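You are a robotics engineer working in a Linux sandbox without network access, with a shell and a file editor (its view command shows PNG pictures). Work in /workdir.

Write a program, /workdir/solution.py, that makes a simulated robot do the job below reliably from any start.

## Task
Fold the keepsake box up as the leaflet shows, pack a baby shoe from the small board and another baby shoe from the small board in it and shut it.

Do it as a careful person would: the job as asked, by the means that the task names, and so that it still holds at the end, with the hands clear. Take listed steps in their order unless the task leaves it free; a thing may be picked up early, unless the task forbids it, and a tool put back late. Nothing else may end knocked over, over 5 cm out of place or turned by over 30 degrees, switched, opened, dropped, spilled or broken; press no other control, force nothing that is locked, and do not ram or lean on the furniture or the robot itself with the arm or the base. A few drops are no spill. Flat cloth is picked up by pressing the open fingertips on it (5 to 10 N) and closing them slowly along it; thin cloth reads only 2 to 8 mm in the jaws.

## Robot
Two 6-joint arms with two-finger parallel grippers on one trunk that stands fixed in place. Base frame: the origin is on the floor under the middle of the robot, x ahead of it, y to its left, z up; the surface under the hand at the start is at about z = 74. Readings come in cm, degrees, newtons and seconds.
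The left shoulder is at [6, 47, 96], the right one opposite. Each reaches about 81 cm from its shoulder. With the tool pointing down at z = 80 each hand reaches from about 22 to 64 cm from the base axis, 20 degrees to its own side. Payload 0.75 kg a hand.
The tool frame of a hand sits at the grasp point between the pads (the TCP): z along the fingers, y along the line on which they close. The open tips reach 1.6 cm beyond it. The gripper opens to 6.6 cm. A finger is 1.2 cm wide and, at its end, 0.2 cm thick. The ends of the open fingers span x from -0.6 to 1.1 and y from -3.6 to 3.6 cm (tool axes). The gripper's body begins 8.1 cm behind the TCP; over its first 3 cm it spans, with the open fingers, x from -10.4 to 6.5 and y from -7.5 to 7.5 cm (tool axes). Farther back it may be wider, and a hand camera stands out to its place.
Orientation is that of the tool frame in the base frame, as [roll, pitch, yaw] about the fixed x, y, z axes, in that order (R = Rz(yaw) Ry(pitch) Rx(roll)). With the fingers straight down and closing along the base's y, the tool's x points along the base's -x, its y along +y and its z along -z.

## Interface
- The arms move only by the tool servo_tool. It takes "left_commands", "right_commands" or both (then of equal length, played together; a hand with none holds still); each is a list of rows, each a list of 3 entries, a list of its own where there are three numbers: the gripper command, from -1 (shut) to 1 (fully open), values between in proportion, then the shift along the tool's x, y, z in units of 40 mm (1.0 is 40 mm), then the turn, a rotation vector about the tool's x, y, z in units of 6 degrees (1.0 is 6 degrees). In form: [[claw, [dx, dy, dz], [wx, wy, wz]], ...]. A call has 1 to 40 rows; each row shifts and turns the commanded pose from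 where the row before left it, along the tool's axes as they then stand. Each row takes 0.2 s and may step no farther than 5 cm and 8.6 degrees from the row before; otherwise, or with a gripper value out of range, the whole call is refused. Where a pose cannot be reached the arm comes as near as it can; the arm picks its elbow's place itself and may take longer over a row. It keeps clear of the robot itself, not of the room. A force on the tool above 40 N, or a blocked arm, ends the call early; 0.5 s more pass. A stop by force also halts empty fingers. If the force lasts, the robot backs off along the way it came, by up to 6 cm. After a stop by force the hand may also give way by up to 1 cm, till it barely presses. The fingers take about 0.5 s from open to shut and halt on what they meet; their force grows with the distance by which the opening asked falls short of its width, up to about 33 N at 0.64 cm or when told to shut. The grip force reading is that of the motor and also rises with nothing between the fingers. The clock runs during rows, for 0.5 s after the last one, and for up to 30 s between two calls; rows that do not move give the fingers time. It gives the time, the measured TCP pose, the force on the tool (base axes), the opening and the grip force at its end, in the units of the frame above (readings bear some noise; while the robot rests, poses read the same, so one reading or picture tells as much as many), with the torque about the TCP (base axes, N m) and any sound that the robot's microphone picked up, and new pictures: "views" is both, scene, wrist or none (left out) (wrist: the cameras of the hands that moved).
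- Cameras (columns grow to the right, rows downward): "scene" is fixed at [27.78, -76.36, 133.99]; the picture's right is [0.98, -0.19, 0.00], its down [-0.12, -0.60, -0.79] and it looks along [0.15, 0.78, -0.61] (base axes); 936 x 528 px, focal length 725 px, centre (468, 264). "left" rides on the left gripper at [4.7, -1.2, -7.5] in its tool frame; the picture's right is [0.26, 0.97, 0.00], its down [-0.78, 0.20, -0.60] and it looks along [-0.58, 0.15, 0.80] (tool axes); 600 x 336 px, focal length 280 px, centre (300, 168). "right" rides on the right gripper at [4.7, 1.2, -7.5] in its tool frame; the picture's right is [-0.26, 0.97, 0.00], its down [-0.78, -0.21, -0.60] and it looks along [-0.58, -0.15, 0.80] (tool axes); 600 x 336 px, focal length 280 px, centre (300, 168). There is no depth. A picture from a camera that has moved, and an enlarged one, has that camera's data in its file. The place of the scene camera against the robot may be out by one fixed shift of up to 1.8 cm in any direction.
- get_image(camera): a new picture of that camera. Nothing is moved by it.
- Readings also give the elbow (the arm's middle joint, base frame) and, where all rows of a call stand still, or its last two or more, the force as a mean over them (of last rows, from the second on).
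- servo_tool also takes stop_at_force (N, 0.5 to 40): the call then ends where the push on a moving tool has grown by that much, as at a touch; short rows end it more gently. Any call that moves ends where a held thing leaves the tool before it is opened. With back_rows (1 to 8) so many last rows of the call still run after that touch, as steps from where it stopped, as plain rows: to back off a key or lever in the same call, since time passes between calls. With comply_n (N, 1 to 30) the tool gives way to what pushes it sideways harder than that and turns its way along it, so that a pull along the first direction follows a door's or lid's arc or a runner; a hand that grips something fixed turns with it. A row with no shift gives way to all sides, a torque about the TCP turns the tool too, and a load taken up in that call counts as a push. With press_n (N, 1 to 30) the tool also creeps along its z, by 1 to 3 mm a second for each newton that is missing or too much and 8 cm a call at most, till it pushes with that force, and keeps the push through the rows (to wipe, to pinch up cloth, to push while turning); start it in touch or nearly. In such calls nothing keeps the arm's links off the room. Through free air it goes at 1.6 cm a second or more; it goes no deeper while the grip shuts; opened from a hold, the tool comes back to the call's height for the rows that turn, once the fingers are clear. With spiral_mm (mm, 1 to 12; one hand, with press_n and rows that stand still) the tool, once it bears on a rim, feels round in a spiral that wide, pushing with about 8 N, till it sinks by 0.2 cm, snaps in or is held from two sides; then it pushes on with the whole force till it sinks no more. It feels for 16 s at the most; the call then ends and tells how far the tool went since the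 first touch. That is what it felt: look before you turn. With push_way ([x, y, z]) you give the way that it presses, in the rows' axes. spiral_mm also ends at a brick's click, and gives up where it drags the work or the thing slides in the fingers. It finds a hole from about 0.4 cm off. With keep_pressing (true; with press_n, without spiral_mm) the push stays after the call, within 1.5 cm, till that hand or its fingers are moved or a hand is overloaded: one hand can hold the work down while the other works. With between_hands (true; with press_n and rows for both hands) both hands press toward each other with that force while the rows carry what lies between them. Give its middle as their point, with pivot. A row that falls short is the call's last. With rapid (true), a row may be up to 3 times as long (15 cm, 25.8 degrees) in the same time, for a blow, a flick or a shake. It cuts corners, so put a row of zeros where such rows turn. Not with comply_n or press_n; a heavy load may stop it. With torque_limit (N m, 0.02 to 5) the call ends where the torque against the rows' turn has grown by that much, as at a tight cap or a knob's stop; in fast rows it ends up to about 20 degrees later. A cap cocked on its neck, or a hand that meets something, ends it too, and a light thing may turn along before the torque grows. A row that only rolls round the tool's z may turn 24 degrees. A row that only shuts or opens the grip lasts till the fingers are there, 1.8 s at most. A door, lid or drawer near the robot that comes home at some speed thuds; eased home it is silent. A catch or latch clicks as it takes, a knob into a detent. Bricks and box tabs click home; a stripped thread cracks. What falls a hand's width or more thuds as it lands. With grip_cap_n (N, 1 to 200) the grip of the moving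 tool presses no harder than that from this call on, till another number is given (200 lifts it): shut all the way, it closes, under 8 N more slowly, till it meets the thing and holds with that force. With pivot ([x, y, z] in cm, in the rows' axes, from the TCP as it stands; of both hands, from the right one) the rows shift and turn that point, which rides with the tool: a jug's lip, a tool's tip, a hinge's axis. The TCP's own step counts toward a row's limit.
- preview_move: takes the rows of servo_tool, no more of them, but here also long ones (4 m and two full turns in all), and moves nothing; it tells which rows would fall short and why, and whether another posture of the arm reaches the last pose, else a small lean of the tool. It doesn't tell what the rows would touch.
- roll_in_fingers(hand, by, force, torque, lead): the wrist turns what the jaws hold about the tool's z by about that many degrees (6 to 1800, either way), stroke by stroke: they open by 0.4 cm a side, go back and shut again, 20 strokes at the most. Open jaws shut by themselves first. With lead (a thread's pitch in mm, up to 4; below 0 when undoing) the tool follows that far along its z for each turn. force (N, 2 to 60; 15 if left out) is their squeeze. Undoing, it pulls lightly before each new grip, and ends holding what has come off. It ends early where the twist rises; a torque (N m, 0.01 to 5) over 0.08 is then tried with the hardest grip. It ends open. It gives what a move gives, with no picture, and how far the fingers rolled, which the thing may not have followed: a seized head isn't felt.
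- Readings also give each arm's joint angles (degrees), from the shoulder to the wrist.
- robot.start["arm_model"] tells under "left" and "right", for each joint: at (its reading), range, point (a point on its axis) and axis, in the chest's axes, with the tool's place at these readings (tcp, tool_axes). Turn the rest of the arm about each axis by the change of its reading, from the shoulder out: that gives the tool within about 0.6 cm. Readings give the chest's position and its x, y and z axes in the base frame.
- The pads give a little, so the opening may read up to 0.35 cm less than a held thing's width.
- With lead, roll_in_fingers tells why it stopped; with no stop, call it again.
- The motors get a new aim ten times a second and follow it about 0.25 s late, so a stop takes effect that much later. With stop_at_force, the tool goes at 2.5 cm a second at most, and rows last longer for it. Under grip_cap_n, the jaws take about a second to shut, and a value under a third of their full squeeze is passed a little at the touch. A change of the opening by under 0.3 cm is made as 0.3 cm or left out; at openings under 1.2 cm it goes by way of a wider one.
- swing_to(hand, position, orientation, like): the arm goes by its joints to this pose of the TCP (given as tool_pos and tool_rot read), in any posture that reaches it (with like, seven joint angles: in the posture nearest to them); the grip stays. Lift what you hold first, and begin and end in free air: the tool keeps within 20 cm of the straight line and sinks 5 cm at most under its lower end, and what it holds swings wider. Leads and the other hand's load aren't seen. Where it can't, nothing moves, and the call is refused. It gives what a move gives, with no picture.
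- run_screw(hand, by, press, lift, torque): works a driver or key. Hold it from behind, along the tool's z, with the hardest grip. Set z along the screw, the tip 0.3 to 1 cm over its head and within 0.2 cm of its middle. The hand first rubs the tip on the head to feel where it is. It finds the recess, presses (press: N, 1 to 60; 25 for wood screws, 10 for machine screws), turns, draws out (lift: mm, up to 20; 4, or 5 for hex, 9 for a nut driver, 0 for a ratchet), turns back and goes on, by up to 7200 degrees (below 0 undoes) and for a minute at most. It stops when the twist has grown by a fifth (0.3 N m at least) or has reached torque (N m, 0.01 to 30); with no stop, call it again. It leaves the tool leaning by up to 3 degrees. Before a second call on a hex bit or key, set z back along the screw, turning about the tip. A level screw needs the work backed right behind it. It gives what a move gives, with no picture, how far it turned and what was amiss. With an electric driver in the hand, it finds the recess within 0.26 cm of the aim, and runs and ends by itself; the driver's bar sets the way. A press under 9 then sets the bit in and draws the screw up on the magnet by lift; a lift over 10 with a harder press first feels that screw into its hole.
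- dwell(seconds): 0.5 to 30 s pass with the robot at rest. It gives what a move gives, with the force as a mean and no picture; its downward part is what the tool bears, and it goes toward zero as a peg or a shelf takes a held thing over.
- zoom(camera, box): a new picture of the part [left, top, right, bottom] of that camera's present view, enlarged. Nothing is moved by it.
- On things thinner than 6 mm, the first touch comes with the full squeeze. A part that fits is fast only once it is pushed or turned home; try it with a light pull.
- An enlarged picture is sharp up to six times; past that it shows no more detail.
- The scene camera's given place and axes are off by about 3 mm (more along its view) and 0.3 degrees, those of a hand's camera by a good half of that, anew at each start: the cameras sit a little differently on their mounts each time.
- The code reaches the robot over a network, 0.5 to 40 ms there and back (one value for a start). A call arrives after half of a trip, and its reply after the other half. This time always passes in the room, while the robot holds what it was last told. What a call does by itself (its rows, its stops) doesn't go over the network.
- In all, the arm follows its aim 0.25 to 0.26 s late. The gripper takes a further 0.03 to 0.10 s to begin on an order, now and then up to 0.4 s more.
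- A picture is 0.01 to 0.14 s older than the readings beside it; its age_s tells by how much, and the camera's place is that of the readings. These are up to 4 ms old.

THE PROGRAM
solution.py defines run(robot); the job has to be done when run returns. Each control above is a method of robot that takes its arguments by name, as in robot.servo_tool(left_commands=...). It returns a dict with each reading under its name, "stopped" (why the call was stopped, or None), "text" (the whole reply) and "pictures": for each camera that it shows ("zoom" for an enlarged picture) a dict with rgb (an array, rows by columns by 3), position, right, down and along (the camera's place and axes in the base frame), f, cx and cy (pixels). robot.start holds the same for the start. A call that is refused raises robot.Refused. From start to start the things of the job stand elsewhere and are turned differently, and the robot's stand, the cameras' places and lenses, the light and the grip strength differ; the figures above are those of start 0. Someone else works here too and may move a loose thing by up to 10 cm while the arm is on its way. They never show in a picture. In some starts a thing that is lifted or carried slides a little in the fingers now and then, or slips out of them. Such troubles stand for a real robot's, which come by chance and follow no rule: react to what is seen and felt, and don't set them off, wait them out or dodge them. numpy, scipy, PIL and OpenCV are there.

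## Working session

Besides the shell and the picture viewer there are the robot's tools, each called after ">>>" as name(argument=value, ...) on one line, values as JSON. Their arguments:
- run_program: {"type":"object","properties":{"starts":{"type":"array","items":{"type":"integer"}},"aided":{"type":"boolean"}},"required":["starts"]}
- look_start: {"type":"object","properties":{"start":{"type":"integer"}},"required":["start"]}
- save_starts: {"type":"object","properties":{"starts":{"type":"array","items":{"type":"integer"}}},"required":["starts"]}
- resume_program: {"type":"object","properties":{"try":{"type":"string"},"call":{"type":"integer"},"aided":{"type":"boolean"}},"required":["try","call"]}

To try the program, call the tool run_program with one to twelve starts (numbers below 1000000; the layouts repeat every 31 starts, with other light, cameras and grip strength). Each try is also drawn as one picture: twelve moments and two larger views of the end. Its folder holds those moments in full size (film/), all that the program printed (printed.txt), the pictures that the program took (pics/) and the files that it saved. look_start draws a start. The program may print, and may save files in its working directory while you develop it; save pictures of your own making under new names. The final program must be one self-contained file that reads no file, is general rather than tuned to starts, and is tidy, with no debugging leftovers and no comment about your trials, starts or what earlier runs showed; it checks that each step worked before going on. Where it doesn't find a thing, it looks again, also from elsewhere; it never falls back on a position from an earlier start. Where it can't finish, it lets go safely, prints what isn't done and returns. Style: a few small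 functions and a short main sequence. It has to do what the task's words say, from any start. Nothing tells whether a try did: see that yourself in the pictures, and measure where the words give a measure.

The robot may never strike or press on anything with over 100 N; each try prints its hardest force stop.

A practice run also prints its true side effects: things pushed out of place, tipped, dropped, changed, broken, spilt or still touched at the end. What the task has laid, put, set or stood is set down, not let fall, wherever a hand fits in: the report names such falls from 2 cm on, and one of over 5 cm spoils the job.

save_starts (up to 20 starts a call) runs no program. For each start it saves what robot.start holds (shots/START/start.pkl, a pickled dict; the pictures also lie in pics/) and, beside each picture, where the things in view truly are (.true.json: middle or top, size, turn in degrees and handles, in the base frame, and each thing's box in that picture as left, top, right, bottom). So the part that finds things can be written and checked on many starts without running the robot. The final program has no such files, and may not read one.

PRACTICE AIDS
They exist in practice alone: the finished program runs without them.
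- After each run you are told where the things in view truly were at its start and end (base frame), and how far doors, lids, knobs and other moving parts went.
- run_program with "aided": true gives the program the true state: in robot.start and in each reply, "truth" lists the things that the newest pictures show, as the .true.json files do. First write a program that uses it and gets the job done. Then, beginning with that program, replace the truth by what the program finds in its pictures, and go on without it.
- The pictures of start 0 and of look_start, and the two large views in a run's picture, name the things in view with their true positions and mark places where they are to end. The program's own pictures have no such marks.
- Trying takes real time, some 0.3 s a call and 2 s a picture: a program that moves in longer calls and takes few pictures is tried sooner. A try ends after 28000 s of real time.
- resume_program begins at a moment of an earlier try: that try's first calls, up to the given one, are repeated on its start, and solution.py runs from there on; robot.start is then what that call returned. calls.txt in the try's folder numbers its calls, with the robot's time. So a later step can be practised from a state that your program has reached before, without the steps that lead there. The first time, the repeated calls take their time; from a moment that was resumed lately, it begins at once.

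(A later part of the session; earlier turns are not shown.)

```bash
cd /workdir; ls; ls src dev; wc -l src/*; cat src/core.py
```

```text
dev
pics
runs
shots
solution.py
src
start0
tmp
dev:
b.sh
base.py
e1.py
e2.py
e3.py
e4.py
e5.py
e6.py
e7.py
e8.py
fake.py
fit0.py
fit1.py
geom.py
l.sh
mk.sh
mont.py
pinch_ear.txt

src:
core.py
devhead.py
devmain.py
m1.py
m2.py
model.py
steps.py
x1.py
x2.py
x3.py
x4.py
x5.py
  251 src/core.py
   40 src/devhead.py
   18 src/devmain.py
    6 src/m1.py
    5 src/m2.py
   62 src/model.py
  289 src/steps.py
   23 src/x1.py
   41 src/x2.py
   17 src/x3.py
   18 src/x4.py
    7 src/x5.py
  777 total
import cv2
import numpy as np
from scipy.ndimage import map_coordinates
from scipy.optimize import least_squares
from scipy.spatial.transform import Rotation

X, Y, UP = np.eye(3)
TABLE = 74.0
OPEN = 6.6
TIP = np.array([0.3, 0, 1.6])                    # middle of the shut fingertips, tool frame
LAG = np.array([.25, .48, .41, .14, .1, .25])    # degrees by which friction holds each joint back
GIVE = np.array([.7, .2, .28, .7, .42, 2.])      # degrees by which each joint yields per N m
JOINTS = [0, 1, 3, 4, 5, 6]


class Failure(Exception):
    """A step of the job could not be completed."""


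# ---------------------------------------------------------------- geometry

def unit(v):
    return np.asarray(v, float) / np.linalg.norm(v)


def rot(v):
    """Rotation matrix of a rotation vector in degrees."""
    return cv2.Rodrigues(np.radians(np.asarray(v, float)))[0]


def rotvec(R):
    return Rotation.from_matrix(R).as_rotvec(degrees=True)


def pose(p, R=np.eye(3)):
    T = np.eye(4)
    T[:3, :3], T[:3, 3] = R, p
    return T


def about(point, v):
    """Turn by the rotation vector v about an axis through point."""
    R = rot(v)
    return pose(point - R @ point, R)


def apply(T, p):
    return np.asarray(p, float) @ T[:3, :3].T + T[:3, 3]


def frame(z, x):
    """Tool orientation with the fingers along z and the hand camera on the side x."""
    z = unit(z)
    x = unit(x - z * np.dot(x, z))
    return np.column_stack([x, np.cross(z, x), z])


def leaning(toward, degrees, camera):
    """Fingers down, the wrist leaning toward a level direction."""
    return rot(degrees * np.cross(UP, unit(toward))) @ frame(-UP, camera)


def tool(p, R, offset=0):
    """TCP pose that puts the fingertips, or a point offset from them, at p."""
    return pose(np.asarray(p, float) - R @ (TIP + offset), R)


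def blend(A, B, s):
    turn = rotvec(A[:3, :3].T @ B[:3, :3])
    return pose(A[:3, 3] + s * (B[:3, 3] - A[:3, 3]), A[:3, :3] @ rot(s * turn))


def gap(A, B):
    """Distance and angle between two poses."""
    return np.linalg.norm(B[:3, 3] - A[:3, 3]), np.linalg.norm(rotvec(A[:3, :3].T @ B[:3, :3]))


# ---------------------------------------------------------------- arms

class Chain:
    """Kinematics of one arm."""

    def __init__(self, start, side):
        model, chest = start['arm_model'][side], np.array(start['chest position'])
        self.at = np.array(model['at'])[JOINTS]
        self.limits = np.array(model['range'])[JOINTS].T
        self.points = np.array(model['point'])[JOINTS] + chest
        self.axes = np.array([unit(model['axis'][i]) for i in JOINTS])
        axes = Rotation.from_matrix(np.transpose(model['tool_axes'])).as_matrix()
        self.home = pose(model['tcp'] + chest, axes)

    def jacobian(self, q):
        T, points, axes = np.eye(4), [], []
        for point, axis, angle in zip(self.points, self.axes, q - self.at):
            points.append(apply(T, point))
            axes.append(T[:3, :3] @ axis)
            T = T @ about(point, axis * angle)
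        T = T @ self.home
        return T, np.vstack([np.cross(axes, T[:3, 3] - points).T, np.transpose(axes)])

    def forward(self, q):
        return self.jacobian(q)[0]

    def inverse(self, G, q):
        """Joint angles near q for the pose G, and the miss that remains."""
        for _ in range(40):
            T, J = self.jacobian(q)
            error = np.r_[G[:3, 3] - T[:3, 3], 20 * cv2.Rodrigues(G[:3, :3] @ T[:3, :3].T)[0].ravel()]
            if np.abs(error).max() < 2e-3:
                break
            J[3:] *= 20
            step = np.degrees(np.linalg.solve(J.T @ J + .3 * np.eye(6), J.T @ error))
            q = np.clip(q + step * min(1, 25 / np.abs(step).max()), *self.limits)
        return q, np.abs(error).max()

    def solve(self, G):
        """Joint angles for the pose G with the elbow up and the wrist bent down."""
        out = G[:3, 3] - 20 * G[:3, 2] - self.points[1]
        waist = self.axes[0][2] * np.degrees(np.arctan2(out[1], out[0]))
        spin = rotvec(frame(G[:3, 2], -out * [1, 1, 0] - 30 * UP).T @ G[:3, :3])[2]
        tries = [self.inverse(G, np.array([waist, 25, 80, 0, 60, np.clip(s * spin, -170, 170)])) for s in (1, -1)]
        return min(tries, key=lambda t: (t[1] > .05, t[0][4] < 0, abs(t[0][3])))


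class Arm:
    """Queues the rows of one arm, with allowance for its joint offsets, friction and give."""

    def __init__(self, rig, side):
        self.rig, self.side = rig, side
        self.sign = 1 if side == 'left' else -1
        self.chain = Chain(rig.start, side)
        self.offsets = np.zeros(6)
        self.width = self.reading('grip_width')
        self.free = True
        self.rows = []
        self.reset()

    def reset(self):
        self.way, self.bend, self.load, self.lead = np.zeros(6), np.zeros(6), np.zeros(3), np.zeros(3)
        self.aim = self.joints()

    def reading(self, name):
        return self.rig.last[f'{self.side}_{name}']

    def joints(self):
        """Joint readings, refined by the finer reading of the TCP."""
        q = np.array(self.reading('joint angles'))[JOINTS]
        T, J = self.chain.jacobian(q)
        J, error = J[:3], self.reading('tool_pos') - T[:3, 3]
        return q + np.degrees(J.T @ np.linalg.solve(J @ J.T + 10 * np.eye(3), error))

    def pose(self):
        return self.chain.forward(self.joints() + self.offsets)

    def goal(self):
        return self.chain.forward(self.aim + self.offsets)

    def command(self):
        lag = LAG + [0, .008 * self.aim[1], 0, 0, 0, 0]
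        return self.chain.forward(self.aim + self.bend + lag * self.way)

    def row(self, q, load, width):
        T, J = self.chain.jacobian(q)
        bend = GIVE * (J.T @ np.r_[load, np.cross(T[:3, :3] @ TIP, load)]) / 100
        before, q = self.command(), q - self.offsets
        self.way = np.clip(self.way + (q + bend - self.aim - self.bend) / .06, -1, 1)
        self.aim, self.bend, self.load, self.width = q, bend, load, width
        after = self.command()
        count = int(np.max(np.divide(gap(before, after), [4.8, 8.4]))) + 1
        for i in range(count):
            D = np.linalg.inv(blend(before, after, i / count)) @ blend(before, after, (i + 1) / count)
            self.rows.append([min(1., 2 * width / OPEN - 1), (D[:3, 3] / 4).tolist(), (rotvec(D[:3, :3]) / 6).tolist()])

    def to(self, G, load=None, width=None, step=2.5, turn=5, rows=1):
        """Queue a straight move; load is the force that the fingertips exert at its end."""
        A, load0, width0 = self.goal(), self.load, self.width
        load = load0 if load is None else load * np.ones(3)
        width = width0 if width is None else width
        distance, angle = gap(A, G)
        count = max(rows, int(max(distance / step, angle / turn, np.linalg.norm(load - load0) / 4)) + 1)
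        for s in np.arange(1, count + 1) / count:
            q, miss = self.chain.inverse(blend(A, G, s), self.aim + self.offsets)
            if miss > .5:
                raise Failure(f'the {self.side} hand cannot reach {np.round(G[:3, 3])}')
            self.row(q, load0 + s * (load - load0), width0 + s * (width - width0))
        return self

    def shift(self, by, **how):
        return self.to(pose(by) @ self.goal(), **how)

    def stay(self, **how):
        return self.to(self.goal(), **how)

    def swing(self, G, width=None):
        """Queue a move by the joints through free air."""
        q0, (q1, miss) = self.aim + self.offsets, self.chain.solve(G)
        if miss > .5:
            raise Failure(f'the {self.side} hand cannot reach {np.round(G[:3, 3])}')
        path = np.linspace(q0, q1, 21)
        poses = [self.chain.forward(q) for q in path]
        steps = np.array([gap(a, b) for a, b in zip(poses, poses[1:])]) / [3.2, 6]
        cost = np.r_[0, np.cumsum(np.maximum(steps.max(1), np.abs(q1 - q0).max() / 160 + 1e-6))]
        for c in np.linspace(0, cost[-1], int(cost[-1]) + 2)[1:]:
            s = np.interp(c, cost, np.linspace(0, 1, 21))
            self.row(q0 + s * (q1 - q0), np.zeros(3), self.width if width is None else width)
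        return self

    def go(self, **options):
        return self.rig.go(**options)

    def follow(self, G, axes=np.eye(3), **how):
        """Move to G against a load; what is missing along the given axes is made up in the next moves."""
        self.free = False
        self.to(pose(self.lead) @ G, **how).go()
        miss = apply(G, TIP) - apply(self.pose(), TIP)
        self.lead = np.clip((self.lead + .7 * miss) @ np.transpose(axes), -1.2, 1.2) @ axes


class Rig:
    """Both arms and the cameras."""

    def __init__(self, robot):
        self.robot = robot
        self.start = self.last = robot.start
        self.heard = []
        self.left, self.right = self.arms = Arm(self, 'left'), Arm(self, 'right')

    def go(self, **options):
        """Play the queued rows of both arms together; False if the move was stopped."""
        moving = [arm for arm in self.arms if arm.rows]
        count = max(len(arm.rows) for arm in moving)
        rows = {}
        for arm in moving:
            still = [arm.rows[-1][0], [0, 0, 0], [0, 0, 0]]
            rows[f'{arm.side}_commands'], arm.rows = arm.rows + [still] * (count - len(arm.rows)), []
        for i in range(0, count, 40):
            self.last = self.robot.servo_tool(**{key: r[i:i + 40] for key, r in rows.items()}, **options)
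            self.heard += ['click'] * self.last['text'].count('click')
            if self.last['stopped']:
                for arm in moving:
                    arm.reset()
                return False
        for arm in moving:
            if arm.free and not arm.load.any():
                arm.aim = arm.joints()
        return True

    def wait(self, seconds):
        self.last = self.robot.dwell(seconds=seconds)
```

```bash
cd /workdir; cat src/model.py src/devhead.py src/devmain.py; cat src/x5.py src/m1.py; cat dev/b.sh dev/l.sh
```

```text
# ---------------------------------------------------------------- the box
# Flat blank, base in the middle: x leads to the far side wall, y to the front wall.

CARD = 0.3


def mirrored(half):
    return half + [(-x, y) for x, y in half[::-1]]


def blank_panels():
    """Each panel's parent, a point of its crease, the way out from the crease, and its outline."""
    panels = {
        'base': (None, None, None, mirrored([(8.15, 8.15), (8.15, -8.15)])),
        'front': ('base', (0, 8.15), Y, mirrored([(8.28, 13.66), (8.28, 8.15)])),
        'top': ('front', (0, 13.66), Y, mirrored([(7.9, 14.34), (7.9, 13.66)])),
        'inner': ('top', (0, 14.34), Y, mirrored([(7.57, 19.78), (7.9, 14.34)])),
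        'back': ('base', (0, -8.15), -Y, mirrored([(8.28, -8.15), (8.28, -13.66)])),
        'lid': ('back', (0, -13.66), -Y, mirrored([(7.8, -13.66), (7.8, -28.97)])),
        'flap': ('lid', (0, -28.97), -Y, mirrored([(7.4, -28.97), (6.1, -33.5)])),
    }
    wing = [(7.8, -14.2), (9, -14.4), (10.3, -15.7), (11.5, -17.3), (12.45, -19.2), (12.45, -26.3), (7.8, -28.1)]
    ear = [(8.48, 7.8), (8.48, 13.75), (12.4, 13.75), (13.45, 11.9), (13.45, 7.8)]
    for side, s in (('far', 1), ('near', -1)):
        wall = [(8.15, 7.8), (13.65, 7.8), (13.65, -7.8), (8.15, -7.8)]
        panels[f'{side} wall'] = ('base', (s * 8.15, 0), s * X, [(s * x, y) for x, y in wall])
        panels[f'{side} wing'] = ('lid', (s * 7.8, -22.75), s * X, [(s * x, y) for x, y in wing])
        for end, e in (('front', 1), ('back', -1)):
            outline = [(s * x, e * y) for x, y in ear]
            panels[f'{side} {end} ear'] = (f'{side} wall', (s * 11, e * 7.8), e * Y, outline)
    return panels


PANELS = blank_panels()


def placed(x, y, yaw):
    return pose([x, y, TABLE], rot(yaw * UP))


def crease(name):
    """A point of a panel's crease, the way out from it and the panel's length, in the flat blank."""
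    _, point, out, outline = PANELS[name]
    return np.array([*point, CARD / 2]), out, np.max((np.array(outline) - point) @ out[:2])


class Box:
    """Where the box stands (x, y, yaw) and how far each crease is folded."""

    def __init__(self, place):
        self.place = np.array(place, float)
        self.angles = {name: 0. for name in PANELS if name != 'base'}

    def frame(self, name='base', angle=None):
        """Takes points of a panel from the flat blank to the robot's frame."""
        if name == 'base':
            return placed(*self.place)
        parent, point, out, _ = PANELS[name]
        angle = self.angles[name] if angle is None else angle
        return self.frame(parent) @ about(np.array([*point, CARD / 2]), angle * np.cross(out, UP))


import pickle, os
np.set_printoptions(precision=1, suppress=True, linewidth=200)
NAMES={'right side':'near wall','left side':'far wall','right front ear':'near front ear','left front ear':'far front ear','right back ear':'near back ear','left back ear':'far back ear','front wall':'front','wall top':'top','inner wall':'inner','back wall':'back','lid':'lid','right lid wing':'near wing','left lid wing':'far wing','lid flap':'flap'}
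OFF0 = {'left': [1.27,0.15,-0.12,-2.45,-1.14,-0.21], 'right': [-0.8,-0.15,-0.03,1.72,0.93,-2.71]}
def truth(r):
    o={}
    for t in r.get('truth') or []:
        if 'now' in t: o[NAMES[t['name'][13:]]]=t['now']
        if t['name']=='keepsake box': o['place']=[*t['centre'][:2],(t['yaw']+360)%360-180]; o['tilt']=t['tilt']
    return o
def short(o): return ' '.join(f"{''.join(w[0] for w in k.split()) if ' ' in k else k}{'g' if 'wing' in k else ''}={v:.0f}" for k,v in o.items() if k!='place' and abs(v)>.9)+f" {o.get('place')}"
RIG=[]
def log(tag,arm=None,box=None,only=None):
    r=RIG[0].last; s=''; t=truth(r)
    if only: t={k:v for k,v in t.items() if k in only or k in('place','tilt')}
    if arm: s=f"{apply(np.linalg.inv(box.frame())@arm.pose(),TIP)} F{np.array(arm.reading('ft_force'))} w{arm.reading('grip_width')}"
    print(f"#{RIG[0].robot.n}",tag,s,short(t))
def snap(name,P=None,half=22,cam='scene'):
    rig=RIG[0]
    if (getattr(rig.robot.r,'fake',0)==1): return
    if cam!='scene': c=rig.robot.get_image(camera=cam)['pictures'][cam]
    else:
        c=rig.start['pictures']['scene']; D=np.array(P)-c['position']; d=D@c['along']; x,y=D@c['right']/d*c['f']+c['cx'],D@c['down']/d*c['f']+c['cy']; w=half*c['f']/d
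        c=rig.robot.zoom(camera='scene',box=[int(v) for v in (max(0,x-w),max(0,y-w*.56),min(936,x+w),min(528,y+w*.56))])['pictures']['zoom']
    cv2.imwrite(name+'.png',c['rgb'][...,::-1])
class Counted:
    def __init__(s,r): s.r=r; s.n=0; s.start=r.start; s.Refused=r.Refused
    def __getattr__(s,k):
        def f(**a):
            s.n+=1; o=getattr(s.r,k)(**a)
            if o.get('stopped'): print('STOP',s.n,o['stopped'][:150])
            elif k=='servo_tool' and 'short' in o['text']: print('SHORT',s.n,[l for l in o['text'].split('\n') if 'short' in l][0][:200])
            for l in o.get('text','').split('\n'):
                if any(w in l.lower() for w in ('click','sound','heard','thud','microph')): print('SOUND',s.n,l[:200])
            return o
        return f
import builtins
def print(*a, **k):
    if FAKE: return builtins.print(*a, **k)
    with open('log.txt','a') as f: builtins.print(*a, file=f)
def look(rig, box):
    t=truth(rig.last)
    if 'place' in t: box.place=np.array(t['place'],float)
    box.angles.update({k:v for k,v in t.items() if k in box.angles})
def setup(robot):
    robot=Counted(robot)
    if 'arm_model' not in robot.start or 'scene' not in robot.start.get('pictures',{}):
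        s0=pickle.load(open('/workdir/shots/0/start.pkl','rb'))
        robot.start=dict(robot.start,arm_model=s0['arm_model'],pictures=s0['pictures']); robot.start.setdefault('chest position',s0['chest position'])
    rig=Rig(robot); RIG[:]=[rig]
    for a in rig.arms:
        a.offsets=np.array(OFF0[a.side])*(not (getattr(robot.r,'fake',0)==1))
    box=Box([41,-1.6,9]); RIG.append(box); look(rig,box)
    return rig,box
def refresh(rig,box):
    if not (getattr(rig.robot.r,'fake',0)==1):
        rig.last=dict(rig.last,truth=rig.robot.get_image(camera='scene')['truth'])
    look(rig,box)
TRAY={'far wall':90,'near wall':90,'far front ear':90,'near front ear':90,'far back ear':88,'near back ear':88,'front':90,'top':80,'inner':99}
def run(robot):
    rig,box=setup(robot); refresh(rig,box)
    box.angles.update(TRAY)
    if FAKE:
        box.place=np.array([35,-9,0.]); park(rig.left); park(rig.right).go()
    fold_lid_edges(rig,box); refresh(rig,box); log('EDGES')
def run(robot):
    rig,box=setup(robot)
    park(rig.left); park(rig.right).go(); refresh(rig,box)
    fold_sides(rig,box); log('SIDES')
    fold_ears(rig,box); log('EARS')
    fold_front(rig,box); log('FRONT')
#!/bin/bash
cd /workdir; cat src/core.py src/model.py src/devhead.py src/steps.py src/devmain.py "$@" > solution.py; python3 -c "import solution"
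#!/bin/bash
# l.sh pattern [n]
cd /workdir; f=$(ls -d runs/* | tail -1); grep -E "$1" $f/log.txt | cut -c1-${3:-190} | tail -${2:-60}
```

```bash
cd /workdir; cat src/steps.py
```

```text
# ---------------------------------------------------------------- basic moves

VERB=FAKE=0
CREASE_TORQUE = 23.     # N cm at which a long crease yields


def hover(arm, G, width, height=8):
    """Queue a move to a place above the pose G."""
    return arm.swing(pose(height * UP) @ G, width)


def withdraw(arm, height=8):
    """Queue a move off the work, straight up."""
    if arm.load.any():
        arm.stay(load=0)
    arm.free, arm.lead = True, np.zeros(3)
    return arm.shift(height * UP, step=1.5)


def park(arm):
    """Queue a move to the arm's own side, clear of the other arm."""
    return arm.swing(tool([36, arm.sign * 27, TABLE + 20], leaning(arm.sign * Y, 10, arm.sign * Y)))


def press(arm, G, force):
    """Queue a gentle landing at the pose G that ends with the given push."""
    arm.to(pose(1.5 * UP) @ G, step=2).to(pose(.1 * UP) @ G, step=.5)
    return arm.stay(load=-force * UP, rows=3)


def touching(arm, p):
    """Pose of the shut fingertips at p, leaning toward the shoulder as far as the reach demands."""
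    home = (arm.chain.points[1] - p) * [1, 1, 0]
    lean = np.degrees(np.arcsin(np.clip((np.linalg.norm(home) - 46) / 22, 0, .7)))
    return tool(p, leaning(home, lean, home))


def hold(box, arm, spot, lean=None, toward=None, force=13):
    """Press the shut fingertips on a spot of the flat card; with a lean, they leave room for the other hand."""
    B = box.frame()
    p, side = apply(B, [*spot, CARD]), B[:3, :3] @ (arm.sign * Y if toward is None else toward)
    G = touching(arm, p) if lean is None else tool(p, leaning(side, lean, -side))
    press(hover(arm, G, 0), G, force)
    return arm


def slide(rig, box, place, spots, force=10):
    """Drag the box to a place under the fingertips; spots maps each arm to its spot."""
    for arm, spot in spots.items():
        hold(box, arm, spot, force=force)
    rig.go()
    start, change = box.place, place - box.place
    count = int(max(np.linalg.norm(change[:2]) / 3, abs(change[2]) / 8)) + 1
    lead = {arm: np.zeros(3) for arm in spots}
    for s in [*np.arange(1, count + 1) / count, 1]:
        box.place = start + s * change
        goals = {arm: apply(box.frame(), [*spot, CARD + .1]) for arm, spot in spots.items()}
        for arm, p in goals.items():
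            arm.to(touching(arm, p + lead[arm]), rows=4)
        rig.go()
        for arm, p in goals.items():
            lead[arm] += np.clip(p - apply(arm.pose(), TIP), -1, 1) * [1, 1, 0]
    for arm in spots:
        arm.shift((apply(arm.pose(), TIP) - apply(arm.goal(), TIP)) * [1, 1, 0])


# ---------------------------------------------------------------- folding

# Stages of raising a panel: its angle; tilt, roll and yaw of the hand; push toward the crease; how far
# the fingertip is in from the edge and along it; and the number of moves.
WALK_UNDER = [(0, 4, 0, 11, 8, 0, 0, 0), (.6, 4, 0, 11, 8, 0, 0, 1), (1.15, 4, 24, 11, 8, 0, 0, 5),
              (1.15, 10, 24, -9, 8, 0, 0, 2), (1.15, 10, 4, -9, 8, 0, 0, 4), (1.15, 10, 4, 11, 8, 0, 0, 2),
              (1.15, 14, 24, 11, 8, 0, 0, 4), (2.6, 14, 24, 0, 8, 0, 0, 2)]
SWING_UP = [(21, 17, 18, 0, 6, 0, 0, 4), (35, 17, 18, 0, 5, 0, 0, 2), (55, 15, 20, 0, 2, .4, 0, 2), (90, 3, 24, 0, 0, 1, 1.2, 3)]
CURL_UP = [(15, 22, 16, 0, 5, 0, 0, 3), (40, 38, 12, 0, 2, .5, 0, 4), (100, 25, 8, 0, 0, 1, -4, 7), (178, 25, 0, 0, 0, 1, -4.5, 8)]


def curled(angle):
    """How a bend of the inner wall's edge is shared among the three creases of the front."""
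    front = np.interp(angle, [0, 40, 100, 116, 150, 180], [0, 25, 85, 91, 91, 84])
    inner = np.interp(angle, [0, 40, 100, 116], [0, 7, 7, 12])
    return dict(front=front, top=angle - front - inner, inner=inner)


def raise_panel(box, arm, name, lean, along, stages):
    """Walk one fingertip under the edge of a panel that lies on the table, and swing the panel up.

    The corners of the fingertip lift the cut edge in turn by friction, while the hand rolls toward `lean`
    and back, until the finger is under the card.
    """
    point, out, span = crease(name)
    edge = point + span * out + along * lean - CARD / 2 * UP
    B = box.frame()[:3, :3]
    upright = frame(-UP, -lean)
    finger = upright.T @ (OPEN / 2 * out)
    shares = curled if name == 'inner' else lambda angle: {name: angle}
    per_cm = 1 / (1 + .63 * (name == 'inner')) * 5.5 / span
    drop = gone = 0

    def tip(T):
        return apply(T, TIP + finger) - abs(T[2, 0]) / 2 * UP

    def hand(angle, tilt, roll, yaw, inset, aside=0):
        box.angles.update(shares(angle))
        p = apply(box.frame(name), edge - inset * out + aside * lean) + (drop + max(0, angle - 90) / 400) * UP
        R = B @ rot(yaw * np.cross(lean, out)) @ rot(tilt * np.cross(UP, out)) @ rot(roll * np.cross(UP, lean)) @ upright
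        return pose(p - tip(pose(0, R)), R)

    G = hand(0, 4, 0, 11, -1)
    press(hover(arm, G, OPEN), G, 1.5).go(); log('down', arm, box, [name])
    drop = tip(arm.pose())[2] - TABLE
    arm.free = False
    arm.to(hand(0, 4, 0, 11, 0), load=-2 * B @ out, step=.3).stay(load=-8 * B @ out, rows=3).go(); log('push', arm, box, list(shares(0)))
    stages = [(angle * per_cm, *rest) for angle, *rest in WALK_UNDER] + stages
    for before, after in zip(stages, stages[1:]):
        for angle, tilt, roll, yaw, push, inset, aside, _ in np.linspace(before, after, after[-1] + 1)[1:]:
            G = hand(angle, tilt, roll, yaw, inset + gone * min(1, push / 4), aside)
            R = box.frame(name)[:3, :3]
            load = R @ (np.interp(angle, [0, 40, 135, 150], [0, 4, 4, 13 if 'wall' in name else 4]) * UP - push * out)
            axes = [R[:, 2], R @ out] if angle > 90 and name != 'inner' else [R[:, 2]]
            arm.follow(G, axes, load=load, step=.8, turn=3, rows=2)
            ahead = (push > 3) * (tip(G) - tip(arm.pose())) @ R @ out * (not FAKE)
            gone += .6 * ahead
            if ahead > .65 or gone > 1.5:
                log(f'LOST {angle:.1f} {tilt:.0f} {roll:.0f} {yaw:.0f} ahead{ahead:.2f} g{gone:.2f}', arm, box, list(shares(0)))
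                arm.shift(apply(arm.pose(), TIP) - apply(arm.goal(), TIP))
                withdraw(arm).go()
                return False
            if VERB and angle<25: t=tip(arm.pose())-tip(G); print(f"{angle:.1f} t{tilt:.0f} r{roll:.0f} y{yaw:.0f} | a={truth(arm.rig.last).get(name,-9):.1f} z={tip(arm.pose())[2]-TABLE:.2f} dz={t[2]:.2f} dr={t@B@out:.2f} da={t@B@lean:.2f} g={gone:.2f} lead={arm.lead[2]:.2f} rot{rotvec(arm.pose()[:3,:3]@G[:3,:3].T)} F{np.array(arm.reading('ft_force'))}")
        if after is stages[len(WALK_UNDER) - 1] and name != 'inner':
            box.place[:2] -= (gone - .2) * (B @ out)[:2]
            gone = .2
        if angle>2*per_cm or name=='inner': log(f'arc{angle:.0f} lead{arm.lead@R[:,2]:.2f} r{(tip(arm.pose()) - tip(G)) @ R@out:.2f} g{gone:.2f}', arm, box, list(shares(0))+['far front ear','near front ear'])
    for _ in range(4 * (name != 'inner')):
        arm.follow(G, axes, rows=8)
        log(f'hold lead{arm.lead@R[:,2]:.2f}', arm, box, list(shares(0))+['far front ear','near front ear'])
    peaks = shares(angle)
    for angle in np.linspace(angle, springback(angle) - 10 - 30 * (name == 'inner'), 7)[1:]:
        arm.to(hand(angle, tilt, roll, 0, np.clip(angle / 60 - .7, 0, 1), aside), load=0, step=1.2)
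    withdraw(arm).go(); log('rest', arm, box, list(shares(0))+['far front ear','near front ear'])
    box.angles.update({panel: springback(peak) for panel, peak in peaks.items()})
    return True


def hook(rig, box, arm, name, *how):
    for _ in range(5):
        look(rig, box)
        if raise_panel(box, arm, name, *how):
            return
    raise Failure(name)


def springback(angle):
    """The angle at which a crease comes to rest after it was bent to the given one."""
    return max(0, .66 * angle - 10)


def fold_ear(box, arm, side, end, peak):
    """Take an ear in the jaws from above and turn it in about its crease."""
    s, e = (1 if side == 'far' else -1), (1 if end == 'front' else -1)
    name, wall = f'{side} {end} ear', f'{side} wall'
    spot = np.array([s * 11.1, e * 11.5, CARD / 2])
    found = apply(box.frame(name), spot + s * X)
    start = box.angles[name] = max(0, box.angles[name])
    box.angles[wall] = 88
    grip = tool(spot, frame(-s * X + .1 * (s + e > 0) * Y, s * e * Y))
    jaws = box.frame(name) @ grip
    around = pose(.7 * (found - apply(jaws, TIP)) * [1, 1, 0]) @ jaws
    hover(arm, around, OPEN, 6).to(around, step=1.5).go(); log('around', arm, box, [name, wall])
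    arm.free = False
    arm.to(jaws, width=0, rows=8).stay(rows=2).go(); log('clamp', arm, box, [name, wall])
    for angle in np.linspace(start, peak, 20)[1:]:
        arm.to(box.frame(name, angle) @ grip, turn=8)
    arm.go(); arm.rig.wait(7); log(f'peak{peak:.0f}', arm, box, [name, wall])
    for angle in np.linspace(peak, springback(peak), 10)[1:]:
        arm.to(box.frame(name, angle) @ grip, turn=8)
    arm.stay(width=4, rows=3).go(); log('open', arm, box, [name, wall])
    withdraw(arm, 6).go(); log('rest', arm, box, [name, wall])
    box.angles[name] = springback(peak)


ALL=['front', 'top', 'inner','far wall','near wall','far front ear','near front ear','tilt']
FRONT = ('front', 'top', 'inner')


def between(stages):
    """The moves that lead through a table of stages, whose last column counts them."""
    return [row[:-1] for a, b in zip(stages, stages[1:]) for row in np.linspace(a, b, b[-1] + 1)[1:]]


def roll_over(rig, box):
    """Turn the top of the front wall in over the ears and pinch it until its tabs click into the floor."""
    arm, B = rig.left, box.frame()
    outward = B[:3, 1]

    def jaws(front, top, inner, spot, backed, clear=0):
        box.angles.update(front=front, top=top, inner=inner)
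        inside = apply(box.frame('inner'), [-4, spot, -clear])
        behind = apply(box.frame('front'), [-4, 8 + min(4, inside[2] - TABLE - np.interp(inner, [10, 60], [1, 0])), -.15])
        outside = backed * behind + (1 - backed) * (inside + 5.4 * outward - 3.6 * UP)
        across = unit(outside - inside)
        R = rot(-np.interp(front + top + inner, [150, 230], [0, 10]) * across) @ frame(np.cross(across, B[:3, 0]), -B[:3, 0])
        return dict(G=tool((outside + inside) / 2, R), width=np.linalg.norm(outside - inside))

    found = [box.angles[name] for name in FRONT]
    first = jaws(*found, 18.6, 0, 1.5)
    hover(arm, first['G'], first['width'], 5).to(**first, step=1.5).go(); log('over', arm, box, ALL)
    stages = [  # angles of the three creases, spot on the inner wall, share of the outer finger, push inward and down, moves
        (*found, 18.6, 0, 0, 0, 0), (70, 60, 5, 18.6, 0, 2, 1, 2), (80, 75, 8, 18.6, 0, 3, 2, 2), (82, 85, 10, 18.6, 1, 3, 4, 2),
        (90, 88, 10, 18.6, 1, 4, 5, 2), (90, 95, 40, 18.8, 1, 2, 5, 3), (90, 97, 60, 19.2, 1, 0, 6, 3)]
    for *where, inward, down in between(stages):
        arm.follow(**jaws(*where), load=-inward * outward - down * UP, step=.7, turn=3)
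        log(f'roll{np.array(where)} lead{arm.lead}', arm, box, ALL)
    rig.heard = []
    G = tool(apply(B, [-4, 7.8, 1.1]), arm.goal()[:3, :3])
    for twist in (0, 0, 4, -4, 0):
        arm.to(G @ pose(0, rot(twist * UP)), width=0, load=6 * outward + 3 * UP, rows=6).go(); log('pinch', arm, box, ALL); print(arm.reading('grasp_force'))
        if arm.reading('grip_width') < 1.15 and not twist:
            break
    arm.stay(load=0, rows=3).go(grip_cap_n=7); log('light', arm, box, ALL)
    for down in (6, 10, 14, 18):
        if 'click' in rig.heard or apply(arm.pose(), TIP)[2] < TABLE + .5:
            break
        arm.stay(load=-down * UP, rows=4).go(); log('down', arm, box, ALL)
    arm.stay(width=4, load=0, rows=3).go(grip_cap_n=200); log('open', arm, box, ALL)
    withdraw(arm, 7).go(); log('open', arm, box, ALL)


def drag(rig, box, place, front=11, back=-19):
    left, right = rig.arms
    for _ in range(3):
        if np.all(np.abs(box.place - place) < [.8, 1.2, 3.5]):
            return
        B = placed(*(box.place + place) / 2)
        spots = {arm: (np.clip(36 - apply(B, [0, v, 0])[0], -4, 4), v) for arm, v in ((left, front), (right, back))}
        slide(rig, box, np.array(place, float), spots)
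        park(withdraw(right)); park(withdraw(left)).go(); look(rig, box); log('slid')


def fold_sides(rig, box):
    left, right = rig.arms
    drag(rig, box, [35, -9, 0])
    hold(box, left, (0, 1.5), 30).go()
    hook(rig, box, right, 'far wall', -Y, 2, SWING_UP + [(153, 6, 26, 0, 0, 1, 2, 7)])
    park(right); park(withdraw(left)).go(); look(rig, box)
    drag(rig, box, [40.5, -8.2, -12])
    hold(box, right, (1, -2), 30).go()
    hook(rig, box, left, 'near wall', Y, 2, SWING_UP + [(153, 6, 26, 0, 0, 1, 2, 7)])
    park(left); park(withdraw(right)).go(); look(rig, box)


def fold_ears(rig, box):
    left, right = rig.arms
    for side, place, jobs in (('near', [38, -4.5, 0], ((right, 'back', left, (0, 12)), (left, 'front', right, (0, -12)))),
                              ('far', [33.5, -15.5, 0], ((right, 'front', left, (-3, 18)), (right, 'back', left, (-2, 12))))):
        drag(rig, box, place, 16)
        for arm, end, other, spot in jobs:
            hold(box, other, spot, 14).go()
            look(rig, box)
            fold_ear(box, arm, side, end, 155)
            park(arm); park(withdraw(other)).go()
    look(rig, box)


def fold_front(rig, box):
    left, right = rig.arms
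    drag(rig, box, [35, -8.5, 0], 16)
    hold(box, right, (2, -3), 20).go()
    look(rig, box)
    hook(rig, box, left, 'inner', X, 1, CURL_UP)
    look(rig, box)
    roll_over(rig, box)
    park(left); park(withdraw(right)).go(); look(rig, box)




def fold_lid_edges(rig, box, peaks=(160, 160, 172)):
    left, right = rig.arms
    drag(rig, box, [35, 7, 0], 2, -21)
    hold(box, left, (0, -17.5), 26, force=15).go()
    hook(rig, box, right, 'far wing', -Y, .5, SWING_UP + [(peaks[0], 6, 26, 0, 0, 1, 2, 7)])
    park(right); park(withdraw(left)).go(); look(rig, box)
    drag(rig, box, [37, 7, 7], 2, -21)
    hold(box, left, (0, -17.5), 26, force=15).go()
    hook(rig, box, right, 'near wing', -Y, .5, SWING_UP + [(peaks[1], 6, 26, 0, 0, 1, 2, 7)])
    park(right).go()
    hook(rig, box, right, 'flap', X, 1.5, SWING_UP + [(peaks[2], 6, 26, 0, 0, 1, 1.2, 8)])
    park(right); park(withdraw(left)).go(); look(rig, box)
```

```bash
cd /workdir; cat dev/fake.py
```

```text
import sys,pickle,numpy as np,importlib,io,contextlib
sys.path.insert(0,'/workdir'); sys.path.insert(0,'/workdir/dev')
import solution as S
S.FAKE=1; S.ACTIVE=[]
from scipy.spatial import cKDTree
import itertools
def hullpts(a,b,n=6):
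    out=[]
    for s in np.linspace(0,1,n):
        x0,x1,y0,y1,z=np.array(a)*(1-s)+np.array(b)*s
        for x in np.linspace(x0,x1,max(2,int(abs(x1-x0)/1.)+1)):
            for y in np.linspace(y0,y1,max(2,int(abs(y1-y0)/1.)+1)): out.append((x,y,z))
    return np.array(out)
def hand(w,side):
    s=1 if side=='right' else -1; P={}
    for f in (1,-1):
        P[f'finger{f}']=np.vstack([hullpts((-.2,.8,f*w/2,f*(w/2+.25),1.6),(-2.4,2.8,f*(w/2+.5),f*(w/2+2.9),-4.1),8),hullpts((-2.4,2.8,f*(w/2+.5),f*(w/2+2.9),-4.1),(-2.4,2.8,f*(w/2+.5),f*(w/2+2.9),-8.1),4)])
    P['rail']=hullpts((-2.6,2.6,-7.5,7.5,-8.1),(-2.6,2.6,-7.5,7.5,-10.6),3)
    P['body']=hullpts((-3,3,-3,3,-10.6),(-3,3,-3,3,-23),10)
    P['cam']=hullpts((3.4,6.5,s*1.2-1.3,s*1.2+1.3,-7.2),(3.4,6.5,s*1.2-1.3,s*1.2+1.3,-10.2),3)
    P['mount']=hullpts((-10.8,-2,-2.5,2.5,-8.3),(-10.8,-2,-2.5,2.5,-14),5)
    return np.vstack(list(P.values())),np.concatenate([[k]*len(v) for k,v in P.items()])
SG=np.array(list(itertools.product((1,-1),repeat=6))).T
def phantom(ch,q):
    T,J=ch.jacobian(q); J=J.copy(); J[:3]/=100
    return np.linalg.norm((np.linalg.inv(J.T)[:3]*(S.LAG+[0,.008*q[1],0,0,0,0])/S.GIVE)@SG,axis=0).max()
class Fake:
    fake=1
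    class Refused(Exception): pass
    def __init__(s,n,state=None):
        s.start=pickle.load(open(f'/workdir/shots/{n}/start.pkl','rb')); s.ch={a:S.Chain(s.start,a) for a in('left','right')}
        s.q={a:np.array(s.start[a+'_joint angles'])[S.JOINTS] for a in s.ch}; s.w={a:6.6 for a in s.ch}; s.T={a:s.ch[a].forward(s.q[a]) for a in s.ch}; s.n=0; s.t=0; s.trace=[]
        s.start=dict(s.start,**s.reply())
    def reply(s):
        r={'stopped':None,'text':''}
        for a in s.ch:
            r[a+'_tool_pos']=s.ch[a].forward(s.q[a])[:3,3]; r[a+'_joint angles']=np.insert(s.q[a],2,0); r[a+'_grip_width']=max(s.w[a],.3); r[a+'_ft_force']=np.zeros(3); r[a+'_grasp_force']=20
        return r
    def dwell(s,seconds): s.t+=seconds; return s.reply()
    def servo_tool(s,left_commands=None,right_commands=None,**o):
        f=sys._getframe(); S.ACTIVE[:]=[]
        while f:
            if f.f_code.co_name in('raise_panel','fold_ear'): S.ACTIVE+=[f.f_locals['name']]+['front','top']*(f.f_locals['name']=='inner')
            if f.f_code.co_name=='roll_over': S.ACTIVE+=['front','top','inner','near front ear']
            S.ACTIVE+=list(f.f_locals.get('ACT',[])); f=f.f_back
        s.n+=1; C={'left':left_commands,'right':right_commands}; W={}
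        def warn(k,v,txt):
            if k not in W or v<W[k][0]: W[k]=(v,txt)
        n=len(left_commands or right_commands); s.t+=.2*n+.5
        for i in range(n):
            pts={}
            for a in s.ch:
                if C[a]:
                    c,d,r=C[a][i]; assert np.linalg.norm(d)*4<5 and np.linalg.norm(r)*6<8.6,(s.n,d,r)
                    s.T[a]=s.T[a]@S.pose(np.array(d)*4,S.rot(np.array(r)*6)); s.w[a]=(c+1)*3.3
                    s.q[a],m=s.ch[a].inverse(s.T[a],s.q[a]); q=s.q[a]
                    if m>.1: warn(a+'miss',-m,f'{a} miss {m:.1f}')
                    if abs(q[4])<7: warn(a+'pitch',abs(q[4]),f'{a} pitch {q[4]:.0f}')
                    ph=phantom(s.ch[a],q)
                    if ph>33.5: warn(a+'ph',-ph,f'{a} phantom {ph:.0f} q{q.round(0)} at {s.T[a][:3,3].round(0)}')
                    if abs(q[5])>168: warn(a+'roll',-abs(q[5]),f'{a} roll {q[5]:.0f}')
                    d=np.linalg.norm(s.T[a][:3,3]-20*s.T[a][:3,2]-s.ch[a].points[1])
                ar=[x for x in S.RIG[0].arms if x.side==a][0]
                T=s.ch[a].forward(s.q[a]-(ar.bend+S.LAG*ar.way)*1) if ar.load.any() else s.T[a]
                P,N=hand(s.w[a],a); P=S.apply(T,P); pts[a]=(P,N)
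                if C[a]:
                    k=(P[:,0]<19)&(P[:,2]<84)
                    if k.any(): warn(a+'stand',P[k,0].min(),f'{a} {N[k][0]} near stand x={P[k,0].min():.1f} z={P[k,2].min():.1f}')
                    lf=51+(P[:,2]-74)*.5-P[:,0]; k=(lf<-2.1)&(abs(P[:,1])<20)
                    if k.any(): warn(a+'leaf',lf[k].min(),f'{a} {N[k][0]} leaflet {lf[k].min():.1f}')
                    body=np.array(['finger' not in x for x in N])
                    if P[body,2].min()<75.5: warn(a+'table',P[body,2].min(),f'{a} body z {P[body,2].min():.1f}')
                    k=(P[:,1]>17)&(P[:,2]<79)
                    if k.any(): warn(a+'shoe',P[k,2].min(),f'{a} {N[k][0]} in shoe zone y={P[k,1].max():.1f} z={P[k,2].min():.1f}')
            box=S.RIG[1]
            for a in s.ch:
                if not C[a]: continue
                P,N=pts[a]
                for nm in box.angles:
                    F=box.frame(nm)
                    if abs(F[2,2])>.97 and F[2,3]<74.5: continue
                    if nm in S.ACTIVE: continue
                    L=S.apply(np.linalg.inv(F),P); o=np.array(S.PANELS[nm][3]); lo,hi=np.r_[o.min(0),0],np.r_[o.max(0),.3]
                    d=np.linalg.norm(np.maximum(0,np.maximum(lo-L,L-hi)),axis=1); k=d.argmin()
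                    if d[k]<.55: warn(a+nm,d[k],f'{a} {N[k]} {d[k]:.1f} from {nm}')
            d,j=cKDTree(pts['left'][0]).query(pts['right'][0],distance_upper_bound=3); k=d.argmin()
            if d[k]<1.6: warn('hands',d[k],f"hands {d[k]:.1f} L.{pts['left'][1][j[k]]} R.{pts['right'][1][k]} row{i}/{n}")
        if W:
            f=sys._getframe(); st=[]
            while f:
                if f.f_code.co_filename.endswith('solution.py') and f.f_code.co_name not in('f','go','run'): st.append(f'{f.f_code.co_name}:{f.f_lineno}')
                f=f.f_back
            print('!!',s.n,'<'.join(st),'; '.join(v[1] for v in W.values()),file=sys.stderr)
        return s.reply()
if __name__=='__main__':
    f=Fake(int(sys.argv[1]) if len(sys.argv)>1 else 0)
    with contextlib.redirect_stdout(io.StringIO()) as o:
        try: S.run(f)
        except S.Failure as e:
            import traceback; print('FAIL',e,[f'{x.name}:{x.lineno}' for x in traceback.extract_tb(e.__traceback__)][2:],file=sys.stderr)
    print('calls',f.n,'time',f.t, o.getvalue().strip().split('\n')[-1][:200])
```

```bash
cd /workdir; ls runs | tail -5; ls runs/051_start0 runs/051_start0/film; tail -3 runs/051_start0/calls.txt; ls runs/051_start0/pics | tail; ls runs/*.png 2>/dev/null | tail -3
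```

```text
047_start0
048_start0
049_start0
050_start0
051_start0
runs/051_start0:
calls.txt
film
film.png
log.txt
pics
printed.txt
solution.py

runs/051_start0/film:
00_216s.png
01_246s.png
02_261s.png
03_301s.png
04_336s.png
05_377s.png
06_403s.png
07_451s.png
08_503s.png
09_542s.png
10_575s.png
11_575s.png
256 567.3 s servo_tool
257 575.1 s servo_tool
258 575.1 s get_image
282_scene.json
282_scene.png
305_scene.json
305_scene.png
```

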